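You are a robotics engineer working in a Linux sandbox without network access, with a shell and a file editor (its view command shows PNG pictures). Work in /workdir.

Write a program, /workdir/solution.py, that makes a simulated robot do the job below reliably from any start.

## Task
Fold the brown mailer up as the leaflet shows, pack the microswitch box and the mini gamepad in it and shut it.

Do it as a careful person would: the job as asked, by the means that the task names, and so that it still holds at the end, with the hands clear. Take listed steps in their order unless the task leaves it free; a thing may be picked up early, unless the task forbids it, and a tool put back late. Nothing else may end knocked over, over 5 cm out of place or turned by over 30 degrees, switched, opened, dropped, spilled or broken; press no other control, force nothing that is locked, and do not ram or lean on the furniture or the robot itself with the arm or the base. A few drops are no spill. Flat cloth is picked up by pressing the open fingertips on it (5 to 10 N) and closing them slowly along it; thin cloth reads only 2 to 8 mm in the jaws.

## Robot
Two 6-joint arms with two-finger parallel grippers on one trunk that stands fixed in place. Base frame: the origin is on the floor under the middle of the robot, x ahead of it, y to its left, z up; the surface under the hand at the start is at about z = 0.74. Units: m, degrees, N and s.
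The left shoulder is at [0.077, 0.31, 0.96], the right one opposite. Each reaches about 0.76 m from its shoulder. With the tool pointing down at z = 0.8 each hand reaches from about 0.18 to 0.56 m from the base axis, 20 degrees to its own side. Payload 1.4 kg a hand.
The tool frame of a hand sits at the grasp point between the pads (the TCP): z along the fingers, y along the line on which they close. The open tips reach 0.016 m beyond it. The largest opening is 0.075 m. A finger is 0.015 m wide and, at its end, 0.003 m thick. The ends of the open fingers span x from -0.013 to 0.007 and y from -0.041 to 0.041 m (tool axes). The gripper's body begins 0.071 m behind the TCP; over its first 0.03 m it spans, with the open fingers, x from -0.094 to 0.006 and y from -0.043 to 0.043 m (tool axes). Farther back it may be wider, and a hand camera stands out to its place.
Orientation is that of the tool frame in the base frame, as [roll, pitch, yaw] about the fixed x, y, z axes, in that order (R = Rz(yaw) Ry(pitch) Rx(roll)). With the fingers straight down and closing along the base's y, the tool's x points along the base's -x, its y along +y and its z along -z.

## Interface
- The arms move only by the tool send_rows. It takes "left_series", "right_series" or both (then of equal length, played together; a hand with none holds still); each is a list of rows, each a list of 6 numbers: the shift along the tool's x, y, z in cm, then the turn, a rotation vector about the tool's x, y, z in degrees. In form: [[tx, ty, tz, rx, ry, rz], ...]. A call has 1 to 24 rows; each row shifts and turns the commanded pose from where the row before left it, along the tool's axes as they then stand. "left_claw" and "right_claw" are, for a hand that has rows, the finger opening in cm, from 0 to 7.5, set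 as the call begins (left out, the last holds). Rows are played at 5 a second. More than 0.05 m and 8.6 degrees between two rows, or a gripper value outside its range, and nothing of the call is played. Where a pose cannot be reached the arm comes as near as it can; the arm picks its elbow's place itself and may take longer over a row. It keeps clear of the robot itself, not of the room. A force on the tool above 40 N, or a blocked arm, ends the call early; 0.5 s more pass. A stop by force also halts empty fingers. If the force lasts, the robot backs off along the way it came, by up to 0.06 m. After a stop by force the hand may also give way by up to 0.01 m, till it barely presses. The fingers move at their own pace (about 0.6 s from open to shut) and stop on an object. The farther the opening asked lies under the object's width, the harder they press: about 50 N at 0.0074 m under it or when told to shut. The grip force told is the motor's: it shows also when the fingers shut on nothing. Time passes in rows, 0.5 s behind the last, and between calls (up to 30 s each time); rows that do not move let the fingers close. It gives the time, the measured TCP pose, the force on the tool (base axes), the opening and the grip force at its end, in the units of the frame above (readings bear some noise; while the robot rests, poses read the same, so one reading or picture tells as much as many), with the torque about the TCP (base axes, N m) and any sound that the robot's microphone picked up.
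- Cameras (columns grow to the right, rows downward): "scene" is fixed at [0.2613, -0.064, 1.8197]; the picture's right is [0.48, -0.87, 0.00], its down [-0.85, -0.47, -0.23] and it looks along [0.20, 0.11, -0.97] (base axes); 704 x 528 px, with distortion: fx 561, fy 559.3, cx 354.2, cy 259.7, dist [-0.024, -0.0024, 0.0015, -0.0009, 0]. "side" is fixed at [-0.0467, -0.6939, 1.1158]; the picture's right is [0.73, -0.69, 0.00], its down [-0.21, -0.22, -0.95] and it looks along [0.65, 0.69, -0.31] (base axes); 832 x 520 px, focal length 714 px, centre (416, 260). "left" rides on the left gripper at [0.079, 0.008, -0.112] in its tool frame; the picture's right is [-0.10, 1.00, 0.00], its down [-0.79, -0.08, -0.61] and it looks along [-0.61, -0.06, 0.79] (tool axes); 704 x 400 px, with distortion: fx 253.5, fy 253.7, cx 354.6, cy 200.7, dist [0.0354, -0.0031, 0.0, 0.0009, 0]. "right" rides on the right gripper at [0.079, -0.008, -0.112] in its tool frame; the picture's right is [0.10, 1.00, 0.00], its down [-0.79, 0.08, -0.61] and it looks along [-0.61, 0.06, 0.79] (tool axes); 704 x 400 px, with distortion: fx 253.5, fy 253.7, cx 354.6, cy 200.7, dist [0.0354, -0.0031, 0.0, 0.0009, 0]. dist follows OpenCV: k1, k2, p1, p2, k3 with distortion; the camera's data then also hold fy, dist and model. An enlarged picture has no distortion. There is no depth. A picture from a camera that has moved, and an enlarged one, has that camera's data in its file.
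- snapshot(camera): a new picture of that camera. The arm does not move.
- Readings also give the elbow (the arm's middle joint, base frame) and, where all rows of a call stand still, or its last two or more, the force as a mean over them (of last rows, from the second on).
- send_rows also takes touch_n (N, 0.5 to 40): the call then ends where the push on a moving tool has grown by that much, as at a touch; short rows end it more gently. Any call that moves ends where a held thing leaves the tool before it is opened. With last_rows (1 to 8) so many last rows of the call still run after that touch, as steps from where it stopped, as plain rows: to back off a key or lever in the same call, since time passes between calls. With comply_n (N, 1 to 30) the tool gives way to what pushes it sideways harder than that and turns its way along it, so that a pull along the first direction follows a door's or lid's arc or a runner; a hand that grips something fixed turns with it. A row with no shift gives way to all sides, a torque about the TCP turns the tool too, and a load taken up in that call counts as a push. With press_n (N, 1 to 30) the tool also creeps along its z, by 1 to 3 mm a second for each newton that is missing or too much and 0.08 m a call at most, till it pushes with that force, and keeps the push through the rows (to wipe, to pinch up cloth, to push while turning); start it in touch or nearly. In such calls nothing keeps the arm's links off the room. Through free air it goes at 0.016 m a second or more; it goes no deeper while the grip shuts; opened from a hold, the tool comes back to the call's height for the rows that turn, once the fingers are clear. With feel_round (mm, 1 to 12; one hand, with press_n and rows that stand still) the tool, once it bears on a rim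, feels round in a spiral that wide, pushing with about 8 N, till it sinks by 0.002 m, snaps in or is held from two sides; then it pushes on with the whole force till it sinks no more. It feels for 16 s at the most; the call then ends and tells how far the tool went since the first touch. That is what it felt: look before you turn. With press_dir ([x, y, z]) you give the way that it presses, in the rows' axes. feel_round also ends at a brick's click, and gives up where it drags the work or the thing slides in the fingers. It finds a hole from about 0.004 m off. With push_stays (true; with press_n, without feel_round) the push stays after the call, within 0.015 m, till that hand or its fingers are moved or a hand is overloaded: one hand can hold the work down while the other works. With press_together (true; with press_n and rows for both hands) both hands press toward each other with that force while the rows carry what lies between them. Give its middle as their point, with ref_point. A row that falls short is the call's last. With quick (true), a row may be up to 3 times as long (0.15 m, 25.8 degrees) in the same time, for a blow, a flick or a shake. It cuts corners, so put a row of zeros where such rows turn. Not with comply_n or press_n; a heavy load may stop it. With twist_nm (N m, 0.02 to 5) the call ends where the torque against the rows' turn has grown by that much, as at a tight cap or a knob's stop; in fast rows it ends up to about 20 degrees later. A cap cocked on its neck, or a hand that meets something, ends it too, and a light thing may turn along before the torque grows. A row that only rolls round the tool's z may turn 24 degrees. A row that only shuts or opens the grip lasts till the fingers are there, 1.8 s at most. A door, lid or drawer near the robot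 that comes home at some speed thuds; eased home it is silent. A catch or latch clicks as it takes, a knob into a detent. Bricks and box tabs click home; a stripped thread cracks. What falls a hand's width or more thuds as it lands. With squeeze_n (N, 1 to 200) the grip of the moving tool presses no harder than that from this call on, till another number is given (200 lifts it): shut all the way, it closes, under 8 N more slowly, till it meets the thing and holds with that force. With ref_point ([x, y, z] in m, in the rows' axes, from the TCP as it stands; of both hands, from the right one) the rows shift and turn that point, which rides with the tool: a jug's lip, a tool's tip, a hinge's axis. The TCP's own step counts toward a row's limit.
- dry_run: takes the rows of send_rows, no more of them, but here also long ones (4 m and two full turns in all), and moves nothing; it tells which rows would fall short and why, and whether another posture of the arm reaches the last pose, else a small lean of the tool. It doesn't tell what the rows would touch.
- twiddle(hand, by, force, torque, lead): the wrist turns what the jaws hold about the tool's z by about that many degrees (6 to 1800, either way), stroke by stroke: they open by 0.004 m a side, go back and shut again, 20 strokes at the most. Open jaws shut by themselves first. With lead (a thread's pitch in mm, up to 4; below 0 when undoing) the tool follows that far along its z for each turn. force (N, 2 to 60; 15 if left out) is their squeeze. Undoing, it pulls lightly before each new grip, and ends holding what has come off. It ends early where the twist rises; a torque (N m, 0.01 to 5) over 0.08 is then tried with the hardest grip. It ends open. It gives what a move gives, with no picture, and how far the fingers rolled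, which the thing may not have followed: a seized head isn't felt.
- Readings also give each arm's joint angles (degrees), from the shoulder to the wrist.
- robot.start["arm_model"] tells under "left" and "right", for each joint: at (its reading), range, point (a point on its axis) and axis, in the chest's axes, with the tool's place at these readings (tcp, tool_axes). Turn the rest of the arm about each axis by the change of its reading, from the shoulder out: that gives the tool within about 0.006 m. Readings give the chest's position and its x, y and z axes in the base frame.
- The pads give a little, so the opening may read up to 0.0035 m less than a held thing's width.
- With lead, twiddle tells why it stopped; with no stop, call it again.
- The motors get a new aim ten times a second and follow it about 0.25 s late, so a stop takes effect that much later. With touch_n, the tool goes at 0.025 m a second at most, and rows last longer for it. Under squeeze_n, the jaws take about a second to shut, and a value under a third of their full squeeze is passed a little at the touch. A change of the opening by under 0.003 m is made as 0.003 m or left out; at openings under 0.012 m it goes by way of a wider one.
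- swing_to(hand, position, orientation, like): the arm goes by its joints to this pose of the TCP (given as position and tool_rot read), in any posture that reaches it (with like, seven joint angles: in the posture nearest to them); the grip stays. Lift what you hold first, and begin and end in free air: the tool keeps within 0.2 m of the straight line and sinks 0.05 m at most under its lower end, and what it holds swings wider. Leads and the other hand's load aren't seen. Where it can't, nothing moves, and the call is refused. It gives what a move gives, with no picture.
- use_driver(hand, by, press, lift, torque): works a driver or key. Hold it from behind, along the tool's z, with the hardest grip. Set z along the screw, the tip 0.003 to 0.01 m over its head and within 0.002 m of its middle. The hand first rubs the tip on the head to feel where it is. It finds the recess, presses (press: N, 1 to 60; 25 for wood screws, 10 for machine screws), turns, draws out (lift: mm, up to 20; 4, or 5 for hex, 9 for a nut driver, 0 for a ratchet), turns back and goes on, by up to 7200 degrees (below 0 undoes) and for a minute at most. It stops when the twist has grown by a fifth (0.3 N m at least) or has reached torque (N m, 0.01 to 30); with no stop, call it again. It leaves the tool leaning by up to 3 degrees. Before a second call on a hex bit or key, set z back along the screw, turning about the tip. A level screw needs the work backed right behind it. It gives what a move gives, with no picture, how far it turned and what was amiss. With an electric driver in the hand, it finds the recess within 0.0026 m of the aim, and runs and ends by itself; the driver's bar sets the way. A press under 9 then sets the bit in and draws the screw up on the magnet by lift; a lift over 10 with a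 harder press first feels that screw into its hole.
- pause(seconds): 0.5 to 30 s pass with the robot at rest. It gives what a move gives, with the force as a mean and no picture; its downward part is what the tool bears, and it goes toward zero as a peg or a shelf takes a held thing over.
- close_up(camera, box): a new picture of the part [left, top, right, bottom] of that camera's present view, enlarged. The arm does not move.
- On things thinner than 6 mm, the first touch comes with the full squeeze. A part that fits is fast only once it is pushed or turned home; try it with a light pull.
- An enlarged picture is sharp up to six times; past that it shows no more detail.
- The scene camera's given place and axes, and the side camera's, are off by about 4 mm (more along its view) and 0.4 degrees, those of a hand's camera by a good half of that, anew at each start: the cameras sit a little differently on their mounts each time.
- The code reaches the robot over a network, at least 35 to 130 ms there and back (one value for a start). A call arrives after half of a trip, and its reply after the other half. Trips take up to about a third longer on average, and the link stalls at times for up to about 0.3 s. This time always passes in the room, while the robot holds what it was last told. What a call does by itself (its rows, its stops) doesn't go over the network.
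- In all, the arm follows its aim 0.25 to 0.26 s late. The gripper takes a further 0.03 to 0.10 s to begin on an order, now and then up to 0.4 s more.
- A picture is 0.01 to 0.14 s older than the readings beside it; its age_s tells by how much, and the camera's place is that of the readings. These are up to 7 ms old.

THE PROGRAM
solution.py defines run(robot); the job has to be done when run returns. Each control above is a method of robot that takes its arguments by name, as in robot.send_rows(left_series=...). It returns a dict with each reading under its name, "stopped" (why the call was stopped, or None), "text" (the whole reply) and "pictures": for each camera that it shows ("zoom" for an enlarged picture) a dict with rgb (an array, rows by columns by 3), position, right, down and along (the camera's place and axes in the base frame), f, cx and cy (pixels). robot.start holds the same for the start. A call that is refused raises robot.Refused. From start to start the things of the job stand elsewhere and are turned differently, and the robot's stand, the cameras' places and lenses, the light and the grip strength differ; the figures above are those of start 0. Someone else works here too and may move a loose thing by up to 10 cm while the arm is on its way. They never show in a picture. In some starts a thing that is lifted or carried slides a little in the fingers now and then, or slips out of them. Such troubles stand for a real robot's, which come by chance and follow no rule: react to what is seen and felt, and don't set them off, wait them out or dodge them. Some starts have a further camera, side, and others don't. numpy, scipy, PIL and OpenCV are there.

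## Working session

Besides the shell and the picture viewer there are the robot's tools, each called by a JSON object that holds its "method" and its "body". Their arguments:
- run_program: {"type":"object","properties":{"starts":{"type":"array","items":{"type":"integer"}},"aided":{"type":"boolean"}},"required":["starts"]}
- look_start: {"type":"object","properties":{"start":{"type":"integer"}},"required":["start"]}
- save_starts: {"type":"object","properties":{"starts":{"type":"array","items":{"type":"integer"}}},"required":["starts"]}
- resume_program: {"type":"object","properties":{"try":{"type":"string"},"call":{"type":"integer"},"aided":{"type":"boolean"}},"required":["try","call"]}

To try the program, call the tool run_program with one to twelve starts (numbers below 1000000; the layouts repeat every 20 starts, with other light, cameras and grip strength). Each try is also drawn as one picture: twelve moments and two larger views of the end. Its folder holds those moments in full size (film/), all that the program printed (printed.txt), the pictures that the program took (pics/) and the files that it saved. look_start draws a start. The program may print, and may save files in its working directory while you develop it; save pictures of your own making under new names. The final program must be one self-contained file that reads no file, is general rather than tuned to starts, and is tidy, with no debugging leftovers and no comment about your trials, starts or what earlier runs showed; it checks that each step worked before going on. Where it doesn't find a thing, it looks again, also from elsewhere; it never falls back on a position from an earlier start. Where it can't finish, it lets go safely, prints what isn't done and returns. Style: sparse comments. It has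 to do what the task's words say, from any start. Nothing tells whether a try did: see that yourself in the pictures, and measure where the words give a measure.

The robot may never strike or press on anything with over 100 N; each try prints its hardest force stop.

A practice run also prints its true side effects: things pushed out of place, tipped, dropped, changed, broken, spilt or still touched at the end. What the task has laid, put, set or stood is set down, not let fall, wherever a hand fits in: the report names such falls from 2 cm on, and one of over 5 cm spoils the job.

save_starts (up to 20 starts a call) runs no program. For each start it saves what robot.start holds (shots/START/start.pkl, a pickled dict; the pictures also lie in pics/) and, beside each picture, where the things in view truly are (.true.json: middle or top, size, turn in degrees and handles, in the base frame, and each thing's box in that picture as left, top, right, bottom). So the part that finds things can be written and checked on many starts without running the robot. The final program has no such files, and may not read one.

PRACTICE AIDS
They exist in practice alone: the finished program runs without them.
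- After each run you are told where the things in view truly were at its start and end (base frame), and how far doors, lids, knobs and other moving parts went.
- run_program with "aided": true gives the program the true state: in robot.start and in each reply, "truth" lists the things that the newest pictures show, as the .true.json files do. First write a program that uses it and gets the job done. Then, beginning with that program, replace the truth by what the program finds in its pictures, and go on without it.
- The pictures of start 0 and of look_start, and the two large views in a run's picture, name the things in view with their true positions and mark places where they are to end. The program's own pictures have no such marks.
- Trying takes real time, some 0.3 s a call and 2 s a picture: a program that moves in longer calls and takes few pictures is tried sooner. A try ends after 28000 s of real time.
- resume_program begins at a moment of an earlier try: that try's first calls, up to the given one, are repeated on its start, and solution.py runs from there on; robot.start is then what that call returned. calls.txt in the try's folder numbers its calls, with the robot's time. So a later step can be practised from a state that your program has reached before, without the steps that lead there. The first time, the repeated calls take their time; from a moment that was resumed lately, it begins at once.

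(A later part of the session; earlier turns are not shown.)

```bash
cd /workdir && ls && wc -l prog/*.py && cat mk.py
```

```text
brief.sh
dev
mk.py
mk.sh
pics
prog
rec.pkl
runs
shots
show.sh
solution.py
src
start0
tmp
  349 prog/1_rig.py
  103 prog/2_model.py
  355 prog/3_vision.py
  179 prog/4_hands.py
  775 prog/5_job.py
   32 prog/aided.py
   73 prog/dev.py
   11 prog/x.py
 1877 total
import sys,glob,base64,pickle,subprocess,os
# mk.py extra[,extra..]|- [run call] [until=step]   -> solution.py
A=[a for a in sys.argv[1:] if '=' not in a]; O=dict(a.split('=') for a in sys.argv[1:] if '=' in a); st=''
if len(A)>1:
    d=glob.glob('runs/%03d_start%s'%(int(A[1].split(':')[0]),(A[1]+':*').split(':')[1]))[0]; st=base64.b64encode(open(f'{d}/ck_{A[2]}.pkl','rb').read()).decode(); print(os.path.basename(d),'call',A[2])
s='\n\n'.join(open(f).read() for f in sorted(glob.glob('prog/[1-9]_*.py')))
if A[0]!='-': s+='\n\n'+''.join(open(f'prog/{n}.py').read() for n in ['dev']+A[0].split(','))+f'\nUNTIL={O.get("until")!r}\nSTATE="{st}"\n'
open('solution.py','w').write(s)
subprocess.run(['python3','-c',"import runpy; runpy.run_path('/workdir/solution.py')"],cwd='/tmp')
```

```bash
cd /workdir && cat prog/5_job.py
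```

```text
Load = namedtuple('Load', 'thing hand R place')
FRONT, REAR = np.array([0, -1, 0]), np.array([0, 1, 0])
GRASPS = [about_z(flip) @ turn([roll, pitch, 0]) @ DOWN for flip in (0, 180) for roll in (0, -7, 7) for pitch in (0, -20, 20)]
FRONT_EDGE = Touch((36, -118, 0), tool(90, 0, 10), ZERO, jaw(tool(90, 0, 10), 30, FRONT))


def swing(x, R, at, angle, radius, inward=0, onward=0, z=0):
    """A touch on the base and front wall while they are tipped up about the back crease."""
    c, s = polar(angle)
    force = np.array([0, inward * c + onward * s, onward * c - inward * s])
    return Touch(np.array([x, BACK - radius * c, z + radius * s]), R, force, at)


def under_edge(angle, *force):
    R = tool(90, 79, 30)
    return swing(38, R, jaw(R, 9, REAR, 0, 3), angle, 162, *force)


class Job(Hands):
    def __init__(self, robot):
        super().__init__(robot)
        self.edge, self.sides, self.cleared, self.packed = None, {}, set(), set()

    def find_blank(self):
        self.station(HANDS)
        for _ in self.viewpoints():
            for name in ('scene', *HANDS):
                score, pose = spot_blank(self.rig.picture(name))
                if score > .6:
                    return pose
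        raise Failed('the mailer is not to be seen')

    def survey(self):
        """Find the flat blank, and calibrate arms and cameras on its outline."""
        rig, pose = self.rig, self.find_blank()
        views = [rig.raw_picture('scene', placed(pose, (0, 70, 0)), 520)]
        for x, y, z, heading, toward, lean in ((325, 230, 884, 30, 0, 0), (305, 190, 866, 10, 45, 30),
                                               (385, 260, 847, 50, 90, 35), (445, 280, 885, 100, 90, 15),
                                               (425, 180, 865, 130, 20, 20)):
            rig.move({h: [rig.arms[h].command(np.array([x, -s * y, z]),
                                              about_z(SQUARE) @ tool(s * heading, s * toward, lean))] * 2
                      for h, s in SIDE.items()})
            views += [rig.raw_picture(h) for h in HANDS]
        self.station(HANDS)
        self.pose = calibrate(rig, views, pose)

    def drag(self, goal):
        """Slide the blank toward `goal` under two fingertips, which trail their wrists so as not to jam."""
        rig = self.rig
        goal = np.array([*goal[:2], self.pose[2] + np.clip(wrap(goal[2] - self.pose[2]), -45, 45)])
        ahead = max(375, self.edge + 100) - (self.pose[0] + goal[0]) / 2
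        raised = ['base'] if self.angle('base') > 3 else []
        row = 80 if raised else np.clip(80 * round(ahead / 80), -80, 80)
        spots = {h: np.array([s * 108, row, 4]) for h, s in SIDE.items()}
        ways = {h: unit(placed(goal, spot) - placed(self.pose, spot)) for h, spot in spots.items()}

        def reach(hand, point, force=ZERO):
            R = turn(np.cross(ways[hand], [0, 0, -13])) @ about_z(SQUARE) @ tool(SIDE[hand] * 40, SIDE[hand] * 90, 12)
            return rig.arms[hand].command(point, R, force)

        rig.move({h: [reach(h, placed(self.pose, spots[h] + [0, 0, z])) for z in (100, 12)] for h in HANDS},
                 claws=dict.fromkeys(HANDS, 0))
        rig.move({h: [reach(h, placed(self.pose, spots[h]), (0, 0, -7))] for h in HANDS}, 4)
        self.loaded = set(HANDS)
        for _ in range(6):
            miss = goal - self.pose
            stop = self.pose + miss / max(1, *abs(miss) / (45, 45, 15))
            to = {h: placed(stop, self.tip(h)) for h in HANDS}
            log('   slip',*[self.tip(h)-spots[h] for h in HANDS])
            if (np.all(abs(miss) < (3, 8, 2.5)) or max((to[h] - rig.tip(h)) @ ways[h] for h in HANDS) < 2
                    or max(abs(self.tip(h) - spots[h]).max() for h in HANDS) > 20):
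                break
            pull = {h: 3 * unit(to[h] - rig.tip(h)) for h in HANDS}
            for _ in range(4):
                rig.move({h: [reach(h, to[h], pull[h] - [0, 0, 7])] for h in HANDS}, 8)
                gaps = {h: (to[h] - rig.tip(h)) * [1, 1, 0] for h in HANDS}
                log('   tips',*gaps.values(),[rig.last[h+'_ft_force'] for h in HANDS])
                if max(gaps[h] @ ways[h] for h in HANDS) < 2:
                    break
                pull = {h: pull[h] + np.clip(.25 * gaps[h], -2, 2) for h in HANDS}
            self.pose = stop
            self.look(*raised)
        for z, step in ((0, 6), (90, 30)):
            rig.move({h: [reach(h, rig.tip(h) + [0, 0, z])] for h in HANDS}, step)
        self.rest(*HANDS)
        self.look(*raised)

    def lift_edge(self, push):
        """Take the front edge up by the friction of one finger pad, which leaves the back crease a little bent."""
        edge, R, at = FRONT_EDGE, FRONT_EDGE.R, FRONT_EDGE.at
        self.fly('right', edge.beside(0, -2, 40), edge.beside(0, 0, 10))
        self.go('right', edge.pushing(0, 0, -3), step=4)
        z = self.tip('right', at)[2]
        self.go('right', edge.beside(0, 10, z).pushing(0, 5, -2), step=4)
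        radius = BACK - self.tip('right', at)[1]
        self.go('right', *[swing(36, R, at, a, radius, push, onward, z)
                           for a, onward in ((0, -1), (10, 1.5), (20, 2.2), (28, 2.2), (36, 2.2))])
        self.angles.update(base=32, front=6)
        self.look('base')
        lifted = self.angle('base') > 18
        if lifted:
            self.go('right', *[swing(36, R, at, a, radius, inward, onward, z)
                               for a, inward, onward in ((30, 5, 1), (20, 2, 0), (20, -3, 0))], step=15)
        self.angles.update(base=6 * lifted, front=0)
        return lifted

    def tip_base(self, pushes):
        """Pin the back wall, and tip the base up until it stays clear of the table."""
        self.lay_square()
        self.fly('right', FRONT_EDGE.beside(0, 0, 70), claw=30)
        pin = self.press('left', (-18, 100), tool(-90, -85, 38), (1, -2, -15), 66)
        if self.angle('base') > 4 or self.lift_edge(next(pushes)):
            start = self.angle('base')
            self.fly('right', under_edge(start + 16).beside(0, -18, 0), claw=0)
            self.fly('right', under_edge(start).beside(0, -8, 0), step=12)
            self.go('right', *[under_edge(a, 4.5, min(2.2, (a - start) / 10)) for a in np.linspace(start, 75, 7)], step=12)
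            self.go('right', *[under_edge(a, 2, 1) for a in (65, 50, 40)], under_edge(35).beside(0, -40, 0), step=15)
            self.angles['base'] = 29
        self.rest('right')
        self.fly('left', pin, pin.beside(0, 0, 70), pin.beside(-150, -40, 130), step=20)
        self.rest('left')
        self.look('base')

    def crease_back(self):
        """Pin the lid and lay the base right over, so that the back crease comes to rest near square."""
        R, pin = tool(90, 60, 30), Touch((-40, 243, 4), tool(-90, -80, 38))
        edge, face = jaw(R, 9, REAR, 0, 3), jaw(R, 4, REAR)
        self.insist(lambda: self.command('left', pin.beside(0, 8, 35).pushing(0, -1, -12)).margin > 20,
                    self.drag, (max(340, self.edge + 62), 0, SQUARE + 7), hinges=('base',), tries=4)
        self.fly('left', pin.beside(-110, -73, 126))
        pin = self.press('left', pin.point[:2], pin.R, (0, -1, -12), 35)
        if self.angle('base') < 15:
            self.look('base')
        start = self.angle('base') - 2.5
        self.fly('right', swing(45, R, edge, start, 162).beside(20, -20, 40), claw=0)
        self.go('right', swing(45, R, edge, start, 162).beside(0, -10, 0),
                *[swing(45, R, edge, a, 162, 3, a / 35) for a in (40, 50, 65, 80) if a > start], step=12)
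        self.go('right', *[swing(45, R, face, a, r, 0, force) for a, r, force in
                           ((92, 146, 2.4), (105, 140, 2.4), (115, 122, 2.9), (124, 100, 3.5), (132, 88, 4))], step=12)
        self.go('right', *[swing(45, R, face, a, 88, -2, force) for a, force in ((138, 5), (143, 7))])
        self.rig.wait(8)
        clear = swing(45, R, face, 65, 150)
        self.go('right', *[swing(45, R, face, a, r, 0, force) for a, r, force in
                           ((135, 88, 4), (122, 105, 2), (110, 130, 1), (95, 146, .5), (80, 146, 0))],
                clear, clear.beside(60, -25, 20), step=15)
        self.fly('left', pin, pin.beside(0, 0, 30), pin.beside(-150, -70, 150), pin.beside(-200, -220, 170), step=20)
        self.rest(*HANDS)
        self.angles['base'] = 80
        self.look('base')

    def stand_walls(self):
        """Pinch the front wall and bring the base down: the front wall folds up and the back wall rises.

        The blank is first drawn nearer, in case its far end has slid under something.
        """
        start, R = self.angle('base'), tool(-90, -90, 36)

        def grasp(radius, angle, beyond=0):
            Q = about_x(90 - angle)
            return Touch(swing(-40, R, TIP, angle, radius, z=1.5).point + Q @ [0, 0, beyond], Q @ R)

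        def lowered(angle):
            Q = about_x((90 - start) * angle / start)
            return Touch(grasp(103, angle).point + Q @ [0, 0, 24] + FRONT * 30 * angle / start, Q @ R).pushing(0, 0, -6)

        self.fly('left', grasp(205, start).beside(-110, -10, 0), grasp(205, start), grasp(175, start), claw=45)
        self.fly('left', grasp(127, start), step=20)
        self.pinch('left')
        self.go('left', grasp(127, start).beside(0, -30, 0), *[lowered(a) for a in np.linspace(start, 0, 9)[1:]], step=10)
        self.angles.update(base=0, front=89, back=start - 11)
        self.attach('left', R)
        self.bear_down(13)
        self.look('back')

    def slide(self, goal):
        """Slide the held mailer along the table."""
        start, touch = self.pose, self.hold.pushing(0, 0, -2)
        way = [self.command(self.holder, touch, start + u * (np.array(goal) - start)) for u in (0, .25, .5, .75, 1, 1)]
        self.rig.move({self.holder: way}, 15, 4)
        self.follow()

    def hold_front(self, hand):
        """Take the mailer by its front wall and keep that upright, then free the other hand."""
        s, lean = SIDE[hand], 0 if self.holder else max(0, 86 - self.angle('front'))
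        upright = Touch((s * 40, -50, 34), tool(s * 90, s * 90, 36))
        touch = upright.leaning_out(-BACK, lean)
        self.fly(hand, *[upright.beside(s * x, 0, z).leaning_out(-BACK, lean) for x, z in ((50, 56), (20, 36))], touch, claw=35)
        self.pinch(hand)
        if lean > 5:
            self.go(hand, *[upright.leaning_out(-BACK, a).pushing(0, 0, -10) for a in np.linspace(lean, 0, 4)])
        self.go(hand, Touch(self.tip(hand), upright.R).pushing(0, 0, -13), step=6)
        if self.holder:
            self.let_go()
        self.attach(hand, upright.R)
        self.angles['front'] = 89
        self.look()

    def held_by(self, hand):
        self.insist(lambda: self.holder == hand, self.hold_front, hand, hinges=('front',))

    def fold_flap(self, hand, name, touch, top, approach, leave, linger=0):
        """Push an ear or a wing round well past square, as the card springs about half way back."""
        self.held_by(OTHER[hand])
        s, start = SIDE[hand], self.angle(name)
        first = touch(start, 0)
        normal = fold({**self.angles, name: start})[name][0][:, 2]
        first = first.beside(*(-11 * normal))
        self.fly(hand, *[first.beside(s * x, y, z) for x, y, z in approach], first, claw=0)
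        for angles in np.array_split(np.linspace(start, top, 9), 4):
            self.go(hand, *[touch(a, 1) for a in angles], trim=.3)
        if linger:
            self.go(hand, touch(top, 1.6))
            self.rig.wait(linger)
        self.fly(hand, *[touch(a, 0) for a in np.linspace(top - 20, .38 * top, 5)], step=15)
        self.fly(hand, *[touch(.38 * top, 0).beside(s * x, y, z) for x, y, z in leave])
        self.rest(hand)
        self.angles[name] = .54 * top
        self.look(name)

    def fold_back_ear(self, hand):
        s, name = SIDE[hand], f'{hand} back ear'
        table = ((0, -30, 60, 58, 40, self.angle('back')), (45, -30, 60, 58, 36, 86), (90, -15, 40, 52, 33, 86),
                 (125, 0, 15, 50, 33, 78), (160, 0, 0, 55, 33, 64), (180, 0, 0, 55, 33, 58))

        def touch(angle, share):
            heading, toward, lean, radius, back = blend(table, angle)
            return contact(name, {'back': back, name: angle}, (s * (EAR_X + radius), BACK + 22),
                           tool(s * heading, s * toward, lean), 45 * share)

        self.fold_flap(hand, name, touch, 176, ((45, 0, 70), (35, 0, 5)), ((30, 0, 20), (60, -30, 70)))

    def fold_front_ear(self, hand):
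        s, name = SIDE[hand], f'{hand} front ear'

        def touch(angle, share):
            R = about_x(np.interp(angle, (110, 170), (0, -18))) @ tool(s * 90, s * 90, 40)
            return contact(name, {'front': 90, name: angle}, (s * (EAR_X + 34), -BACK - 28), R, 45 * share)

        self.fold_flap(hand, name, touch, 172, ((20, 0, 70),), ((30, -10, 10), (80, 0, 40)))

    def draw_back_up(self, hand):
        """Pinch a back ear and turn it down, which stands the back wall up; it then springs back only a little."""
        s, name = SIDE[hand], f'{hand} back ear'
        ear = min(self.angle(name), 90)

        def touch(back):
            point = on(name, {'back': back, name: ear}, (s * (EAR_X + 24), BACK + 35))
            return Touch(point, about_x(back - 90) @ about_z(s * (90 - ear)) @ tool(0, 0, 45))

        first = touch(self.angle('back'))
        self.fly(hand, first.beside(*(-85 * first.R[:, 2])), first.beside(*(-45 * first.R[:, 2])), claw=26)
        self.fly(hand, first, step=15)
        self.pinch(hand)
        self.go(hand, *[touch(a) for a in np.linspace(self.angle('back'), 101, 5)], step=6)
        self.rig.wait(10)
        self.rig.grip(hand, 18)

    def pinch_ears(self, hand):
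        """Take both ears of one side in one grip, so that one hand keeps the front and back walls upright.

        The front wall is leaned out as far as the back wall sags; both rise as the grip goes down to the floor.
        """
        holder, y, extra = OTHER[hand], 6, 1.5
        self.held_by(holder)
        for least in (84.8, 84.4, 84, 84):
            self.draw_back_up(hand)
            self.look('back')
            seat, drop = Touch((SIDE[hand] * (EAR_X + 1), y, 7), tool(0, 0, 32)), 89 - self.angle('back') + extra
            hold = self.hold.pushing(0, 0, -10)
            self.go(holder, hold.leaning_out(-BACK, 1.1 * drop), step=6)
            self.go(hand, seat.beside(0, 0, 24), seat.beside(0, 0, 12), trim=.7)
            self.go(hand, seat.beside(0, 0, -2).pushing(0, 0, -5), step=5)
            seat = seat.beside(0, 0, np.clip(self.tip(hand)[2] - 8, -4, 5))
            first = seat.leaning_out(BACK, drop)
            self.go(hand, first, trim=.7)
            self.go(hand, first, trim=.5)
            self.go(hand, first)
            self.pinch(hand)
            shares = (.75, .5, .25, 0, 0)
            self.together({hand: [seat.leaning_out(BACK, u * drop).pushing(0, 0, -14 * min(1, 1.5 - u)) for u in shares],
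                           holder: [hold.leaning_out(-BACK, 1.1 * u * drop - 1) for u in shares]}, 6)
< truncated lines 282-460 >
...houlder) > 495:
            plan = plan_points(0)[..., :2]
            distance = np.linalg.norm(plan - pose[:2], axis=2)
            free = bare_table([rig.picture(name) for name in ('scene', *HANDS)]) | (distance < 75)
            room = cv2.distanceTransform(cv2.medianBlur(free.astype('u1'), 5), cv2.DIST_L2, 3) * CELL
            handy = (-SIDE[hand] * plan[..., 1] > 330) & (abs(np.linalg.norm(plan - shoulder, axis=2) - 350) < 110)
            spot = plan[handy][(distance + 10 * np.maximum(80 - room, 0))[handy].argmin()]
            self.set_down(np.array([*spot, self.pick(thing).place[2]]))
        self.cleared.add(thing)

    def turn_tray(self, yaw):
        if np.any(abs(self.pose - (405, 0, yaw)) > (18, 25, 7)):
            if not self.holder:
                self.held_by('left')
            self.slide((400, 0, yaw))
            self.bear_down(10)
            self.look()

    def pack(self, thing, floor):
        """Turn the tray toward the thing's side, and set the thing down in its middle on what lies `floor` high."""
        rig, hand = self.rig, self.sides[thing]
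        s = SIDE[hand]
        self.turn_tray(SQUARE - s * 28)
        if self.holder:
            self.let_go()
        if self.in_tray(thing, floor, self.look()):
            return
        self.put_aside(thing, 0)
        _, _, R, place = self.pick(thing)
        spot = Touch((s * 4, 1, floor + place[2] - TABLE), tool(s * 90, 0, 4))
        over = Touch((s * 4, -1, 72), spot.R)
        lifts = [rig.arms[hand].command(place + [0, 0, z], R) for z in (30, 60, 90, 120, 150, 175)]
        rig.move({hand: lifts[:1]}, 10)
        self.check_grip()
        rig.move({hand: [lift for lift in lifts if lift.margin > 2][-1:]}, 20)
        self.fly(hand, over.beside(s * 220, -8, 108))
        self.look()
        for way in ([over.beside(s * 120, -18, 103)], [over.beside(s * 30, -18, 38), over.beside(0, -1, 8)]):
            self.check_grip()
            self.fly(hand, *way)
        self.check_grip()
        self.go(hand, over, step=12, trim=.7)
        self.go(hand, spot.beside(0, 0, 14), step=10)
        self.go(hand, spot.beside(0, 0, 3), spot.pushing(0, 0, -2), step=5)
        self.go(hand, spot, spot, claw=thing.size[1] + 7)
        self.load = None
        self.go(hand, spot.beside(0, 0, 25), over.beside(0, -2, 13), step=12)
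        views = [rig.picture(hand)]
        self.fly(hand, over.beside(s * 40, -18, 28), over.beside(s * 130, -28, 28))
        rig.grip(hand, 35, squeeze_n=200)
        self.rest(hand)
        self.in_tray(thing, floor, views + self.look())

    def in_tray(self, thing, floor, cams):
        for cam in cams:
            score, pose = spot_thing(cam, thing, floor)
            x, y, _ = (placed(pose, ZERO) - placed(self.pose, ZERO)) @ about_z(self.pose[2])
            log('   packed?',cam.name,'%.2f %.0f %.0f'%(score,x,y))
            if score > .35 and abs(x) < 45 and abs(y) < 28:
                self.packed.add(thing)
        return thing in self.packed

    def fold_wing(self, hand):
        s, name = SIDE[hand], f'{hand} wing'
        table = ((0, -30, 60, 58), (45, -30, 60, 58), (90, -15, 40, 52), (125, 0, 20, 55), (160, 0, 20, 60))

        def touch(angle, share):
            heading, toward, lean = blend(table, angle)
            return contact(name, {'back': 90, name: angle}, (s * (WING_X + 36), 170),
                           tool(s * heading, s * toward, lean), 75 * share)

        self.fold_flap(hand, name, touch, 178, ((70, -30, 20), (35, 2, 5)), ((30, 0, 10), (60, -50, 10)), linger=.7)

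    def lower_lid(self):
        """Lead the lid down by its tuck until the wings are inside; it springs back to a slope."""
        self.turn_tray(SQUARE)
        if self.holder:
            self.let_go()
            self.look('lid')
        start, R = self.angle('lid'), tool(90, 90, 25)

        def held(lid, force=0, spot=(25, 236)):
            return Touch(on('tuck', {'back': 90, 'lid': lid}, spot), about_x(max(lid, 6)) @ R).pushing(0, 0, -force)

        def under_jaw(lid, width):
            Q = about_x(48) @ R
            return Touch(on('tuck', {'back': 90, 'lid': lid}, (25, 236), 0), Q, np.array([0, 0, -2]), jaw(Q, width, REAR))

        first = held(start)
        self.fly('right', first.beside(135, -30, 12), held(start, 0, (115, 250)), claw=36)
        self.fly('right', held(start, 0, (60, 250)), first, step=15)
        self.pinch('right')
        self.go('right', *[held(lid, 3) for lid in np.linspace(start, 48, 7)])
        for lid, width in ((50, 12), (54, 22), (60, 32)):
            self.go('right', *[under_jaw(lid, width)] * 2, step=12, claw=width)
        self.go('right', under_jaw(70, 32), under_jaw(82, 32))
        self.go('right', under_jaw(66, 32), under_jaw(50, 32), step=12)
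        clear = under_jaw(50, 32).beside(*(-48 * under_jaw(50, 32).R[:, 2]))
        self.fly('right', clear, clear.beside(80, 0, 10), step=15)
        self.angles['lid'] = 46
        self.rest('right')
        self.look('lid', 'tuck')

    def backstop(self, force=0):
        return Touch(np.array([0, 56, 46]), about_x(-18) @ tool(-90, -90, 46)).pushing(0, -force, -.3 * force)

    def against_backstop(self, touches, step=8, trim=0):
        """The right hand works on the tuck, touch by touch if trimmed, while the left holds against it."""
        for way in [[touch] for touch in touches] if trim else [touches]:
            self.together({'right': way, 'left': [self.backstop(max(0, .8 * touch.force[1])) for touch in way]}, step, trim)

    def set_backstop(self):
        stop = self.backstop()
        self.fly('left', stop.beside(-130, 10, 45), stop.beside(-20, 18, 15), stop.beside(0, 10, 0), claw=0)
        self.go('left', stop, step=5)

    def clear_backstop(self):
        stop = self.backstop()
        self.fly('left', stop.beside(0, 14, 0), stop.beside(-40, 18, 20), stop.beside(-140, 10, 45), step=20)
        self.rest('left')

    @staticmethod
    def tuck_face(lid, tuck, moment=0, reach=42):
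        R = about_x(np.interp(lid + tuck, (90, 170), (20, 35))) @ tool(90, 90, 38)
        return contact('tuck', {'back': 90, 'lid': lid, 'tuck': tuck}, (-3, LID_END + reach), R, moment)

    @staticmethod
    def tuck_edge(lid, tuck, lean=0, force=0):
        point, R = on('tuck', {'back': 90, 'lid': lid, 'tuck': tuck}, (0, TUCK_END)), about_x(lean) @ tool(90, 90, 38)
        return Touch(point, R, force * unit([0, BACK, 62] - point), jaw(R, 12.5, REAR, -9, -6))

    def bend_tuck(self):
        """Start the tuck's crease over the edge of the front wall."""
        face = self.tuck_face
        first = face(self.angle('lid') - 4, self.angle('tuck'))
        self.set_backstop()
        self.fly('right', first.beside(60, -20, 30), first.beside(0, 0, 8), claw=0)
        self.against_backstop([face(60, 0, 30), face(75, 0, 50), face(87, 3, 60)], 12)
        self.against_backstop([face(86, 20, 250), face(86, 40, 300), face(86, 50, 300)])
        self.against_backstop([face(80, 35), face(65, 28), face(52, 24)], 12)
        self.fly('right', face(52, 24).beside(0, -30, 8))
        self.leave_tuck(lid=54, tuck=22)

    def leave_tuck(self, **expected):
        self.rest('right')
        self.clear_backstop()
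        self.angles.update(expected)
        self.look('lid', 'tuck')

    def crease_tuck(self):
        """Push the tuck's free edge toward the lid's hinge, which folds it without shutting the lid."""
        lid, tuck, edge = self.angle('lid'), self.angle('tuck'), self.tuck_edge
        first = edge(lid, tuck)
        self.set_backstop()
        self.fly('right', first.beside(60, -25, 20), first.beside(0, -15, 0), claw=0)
        self.against_backstop([edge(np.interp(a, (tuck, 100), (lid, 47)), a, np.interp(a, (50, 120), (-3, 10)),
                                    np.interp(a - tuck, (0, 12, 25, 90), (1, 5, 7, 5)))
                               for a in (tuck + 2, 35, 46, 57, 68, 78, 88, 97, 106, 114) if a > tuck], trim=.6)
        self.bias.update(dict.fromkeys(HANDS, ZERO))
        self.against_backstop([edge(47, 95, 5, 1.5), edge(50, 62, 5)])
        self.fly('right', edge(50, 62, 5).beside(0, -14, 0), edge(50, 62, 5).beside(60, -25, 20))
        self.leave_tuck(lid=49, tuck=60)

    def shut(self):
        """With the jaws open, one fingertip keeps the tuck folded in while the other presses the lid down."""
        lid, tuck, width, R = self.angle('lid'), self.angle('tuck'), 41, about_x(20) @ tool(90, 90, 28)
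        near, far = jaw(R, width, FRONT, 5), jaw(R, width, REAR, 5)

        def on_tuck(lid, angle, reach=32):
            angles = {'back': 90, 'lid': lid, 'tuck': angle}
            force = fold(angles)['tuck'][0][:, 2] * 2.2 * max(0, angle - tuck) / reach
            return Touch(on('tuck', angles, (0, LID_END + reach), 0), R, force, near)

        def on_both(lid, angle):
            Q, t = fold({'back': 90, 'lid': lid})['lid']
            reaches = np.arange(20., 46)
            touches = [on_tuck(lid, angle, reach) for reach in reaches]
            touch = min(touches, key=lambda touch: abs((touch.point + R @ (far - near) - t) @ Q[:, 2]))
            return touch.pushing(*touch.force + Q[:, 2] * (lid - 48) / 8)

        def on_lid(lid, force):
            return Touch(on('lid', {'back': 90, 'lid': lid}, (0, 186), 0), R, np.array([0, 0, -force]), far)

        first = on_tuck(lid, tuck)
        self.set_backstop()
        self.fly('right', first.beside(80, -10, 45), first.beside(0, 0, 25), claw=width)
        self.go('right', first.beside(0, -3, 8), trim=.8)
        self.against_backstop([on_tuck(*state) for state in np.linspace((lid, tuck + 5), (52, 108), 4)]
                              + [on_both(*state) for state in ((54, 112), (58, 112), (62, 111), (66, 108), (70, 104))], trim=.6)
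        self.bias.update(dict.fromkeys(HANDS, ZERO))
        self.together({'right': [on_lid(*row) for row in ((72, 3), (78, 3), (84, 4), (90, 6), (90, 12))],
                       'left': [self.backstop().beside(0, 6, 0)]}, 6)
        self.fly('right', on_lid(90, 0), on_lid(90, 0).beside(20, -10, 70), on_lid(90, 0).beside(140, -10, 90), step=15)
        self.leave_tuck(lid=88, tuck=90)

    def press_lid(self):
        top = Touch((0, -34, 61), tool(90, 90, 22))
        self.fly('right', top.beside(70, 0, 70), top.beside(0, 0, 36), claw=0)
        self.go('right', top.pushing(0, 0, -3), top.pushing(0, 0, -13), step=5)
        self.rig.wait(4)
        self.fly('right', top, top.beside(0, 0, 40), top.beside(120, -10, 90), step=15)
        self.rest('right')
        self.angles.update(lid=91, tuck=89)
        self.look('lid')

    def lay_square(self):
        """Bring the flat blank square before the robot, on the table and just far enough off to get at its front edge."""
        def handy(pose, spare):
            way = FRONT_EDGE.beside(0, -2, 40), FRONT_EDGE.pushing(0, 0, -3), under_edge(6).beside(0, -8, 0)
            return pose[0] - spare > self.edge + 125 and self.rig.can(
                'right', *[self.command('right', touch, np.subtract(pose, (spare, 0, 0))) for touch in way])

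        def square():
            return np.all(abs(self.pose - (x + 5, 0, SQUARE)) < (15, 20, 6)) and handy(self.pose, 2)

        if self.angle('base') < 14:
            self.rig.grip('right', 30)
            x = next((x for x in range(326, 460, 3) if handy((x, 0, SQUARE), 6)), 460)
            self.insist(square, self.drag, (x, 0, SQUARE), tries=6)

    def prepare(self):
        if self.pose is None:
            self.survey()
        self.look()
        self.edge = table_edge([self.rig.picture(name) for name in ('scene', *HANDS)], self.pose)
        for thing in (SWITCH, PAD):
            self.insist(lambda: thing in self.cleared, self.put_aside, thing, 305)

    def raise_walls(self):
        if self.angle('front') < 40:
            self.bring('base', 18, self.tip_base, cycle((7, 6, 9, 8, 5, 10)), tries=6)
            self.bring('base', 75, self.crease_back)
            self.bring('front', 40, self.stand_walls, also=('base', 'back'))
        if self.angle('back') < 45:
            raise Failed('the back wall did not rise')
        self.held_by('left')
        self.slide((420, 0, SQUARE))
        self.bear_down(13)
        self.look('back')

    def fold_ears(self):
        for hand in HANDS[::-1]:
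            self.bring(f'{hand} back ear', 80, self.fold_back_ear, hand)
            self.bring(f'{hand} front ear', 80, self.fold_front_ear, hand)

    def roll_side(self, hand):
        if self.angle(f'{OTHER[hand]} outer') > 78:
            self.held_by(OTHER[hand])
        else:
            self.insist(lambda: self.holder == OTHER[hand], self.pinch_ears, OTHER[hand], hinges=('front', 'back'))
        self.roll(hand)
        self.seat(hand)

    def roll_sides(self):
        for hand in HANDS[::-1]:
            self.bring(f'{hand} outer', 78, self.roll_side, hand)
        self.angles.update(front=89.5, back=89.5)
        for hand in HANDS:
            self.insist(lambda: self.angle(f'{hand} top') > 85, self.press_top, hand)

    def pack_both(self):
        for thing, floor in ((SWITCH, 3), (PAD, 20)):
            self.insist(lambda: thing in self.packed, self.pack, thing, floor, tries=4)

    def fold_wings(self):
        self.turn_tray(SQUARE)
        for hand in HANDS[::-1]:
            self.bring(f'{hand} wing', 84, self.fold_wing, hand)

    def tuck_in(self):
        if self.angle('lid') < 72:
            if self.angle('tuck') < 12:
                self.bend_tuck()
            self.crease_tuck()
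            if self.angle('tuck') > 42:
                self.shut()
        if self.angle('lid') >= 72:
            self.press_lid()

    def close(self):
        self.bring('lid', 28, self.lower_lid)
        self.bring('lid', 85, self.tuck_in, also=('tuck',), tries=4)
        self.station(HANDS)

    def carry_out(self, stage):
        """Do a stage; after a mishap, go once more through what is left of it."""
        try:
            stage(self)
        except Failed:
            if self.pose is not None:
                self.recover()
            stage(self)

    def give_up(self):
        with suppress(Failed):
            if self.pose is not None:
                self.back_off()
            if self.holder:
                self.let_go()


STAGES = {'finding the things': Job.prepare, 'raising the front and back walls': Job.raise_walls,
          'folding in the ears': Job.fold_ears, 'rolling the side walls': Job.roll_sides, 'packing': Job.pack_both,
          'folding the wings': Job.fold_wings, 'shutting the lid': Job.close}


def run(robot):
    job = Job(robot)
    for k, stage in enumerate(STAGES.values()):
        try:
            job.carry_out(stage)
        except Failed as reason:
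            job.give_up()
            print(f'Stopped, as {reason}. Not done: {", ".join(list(STAGES)[k:])}.')
            return
    print('The mailer is folded, packed and shut.')
```

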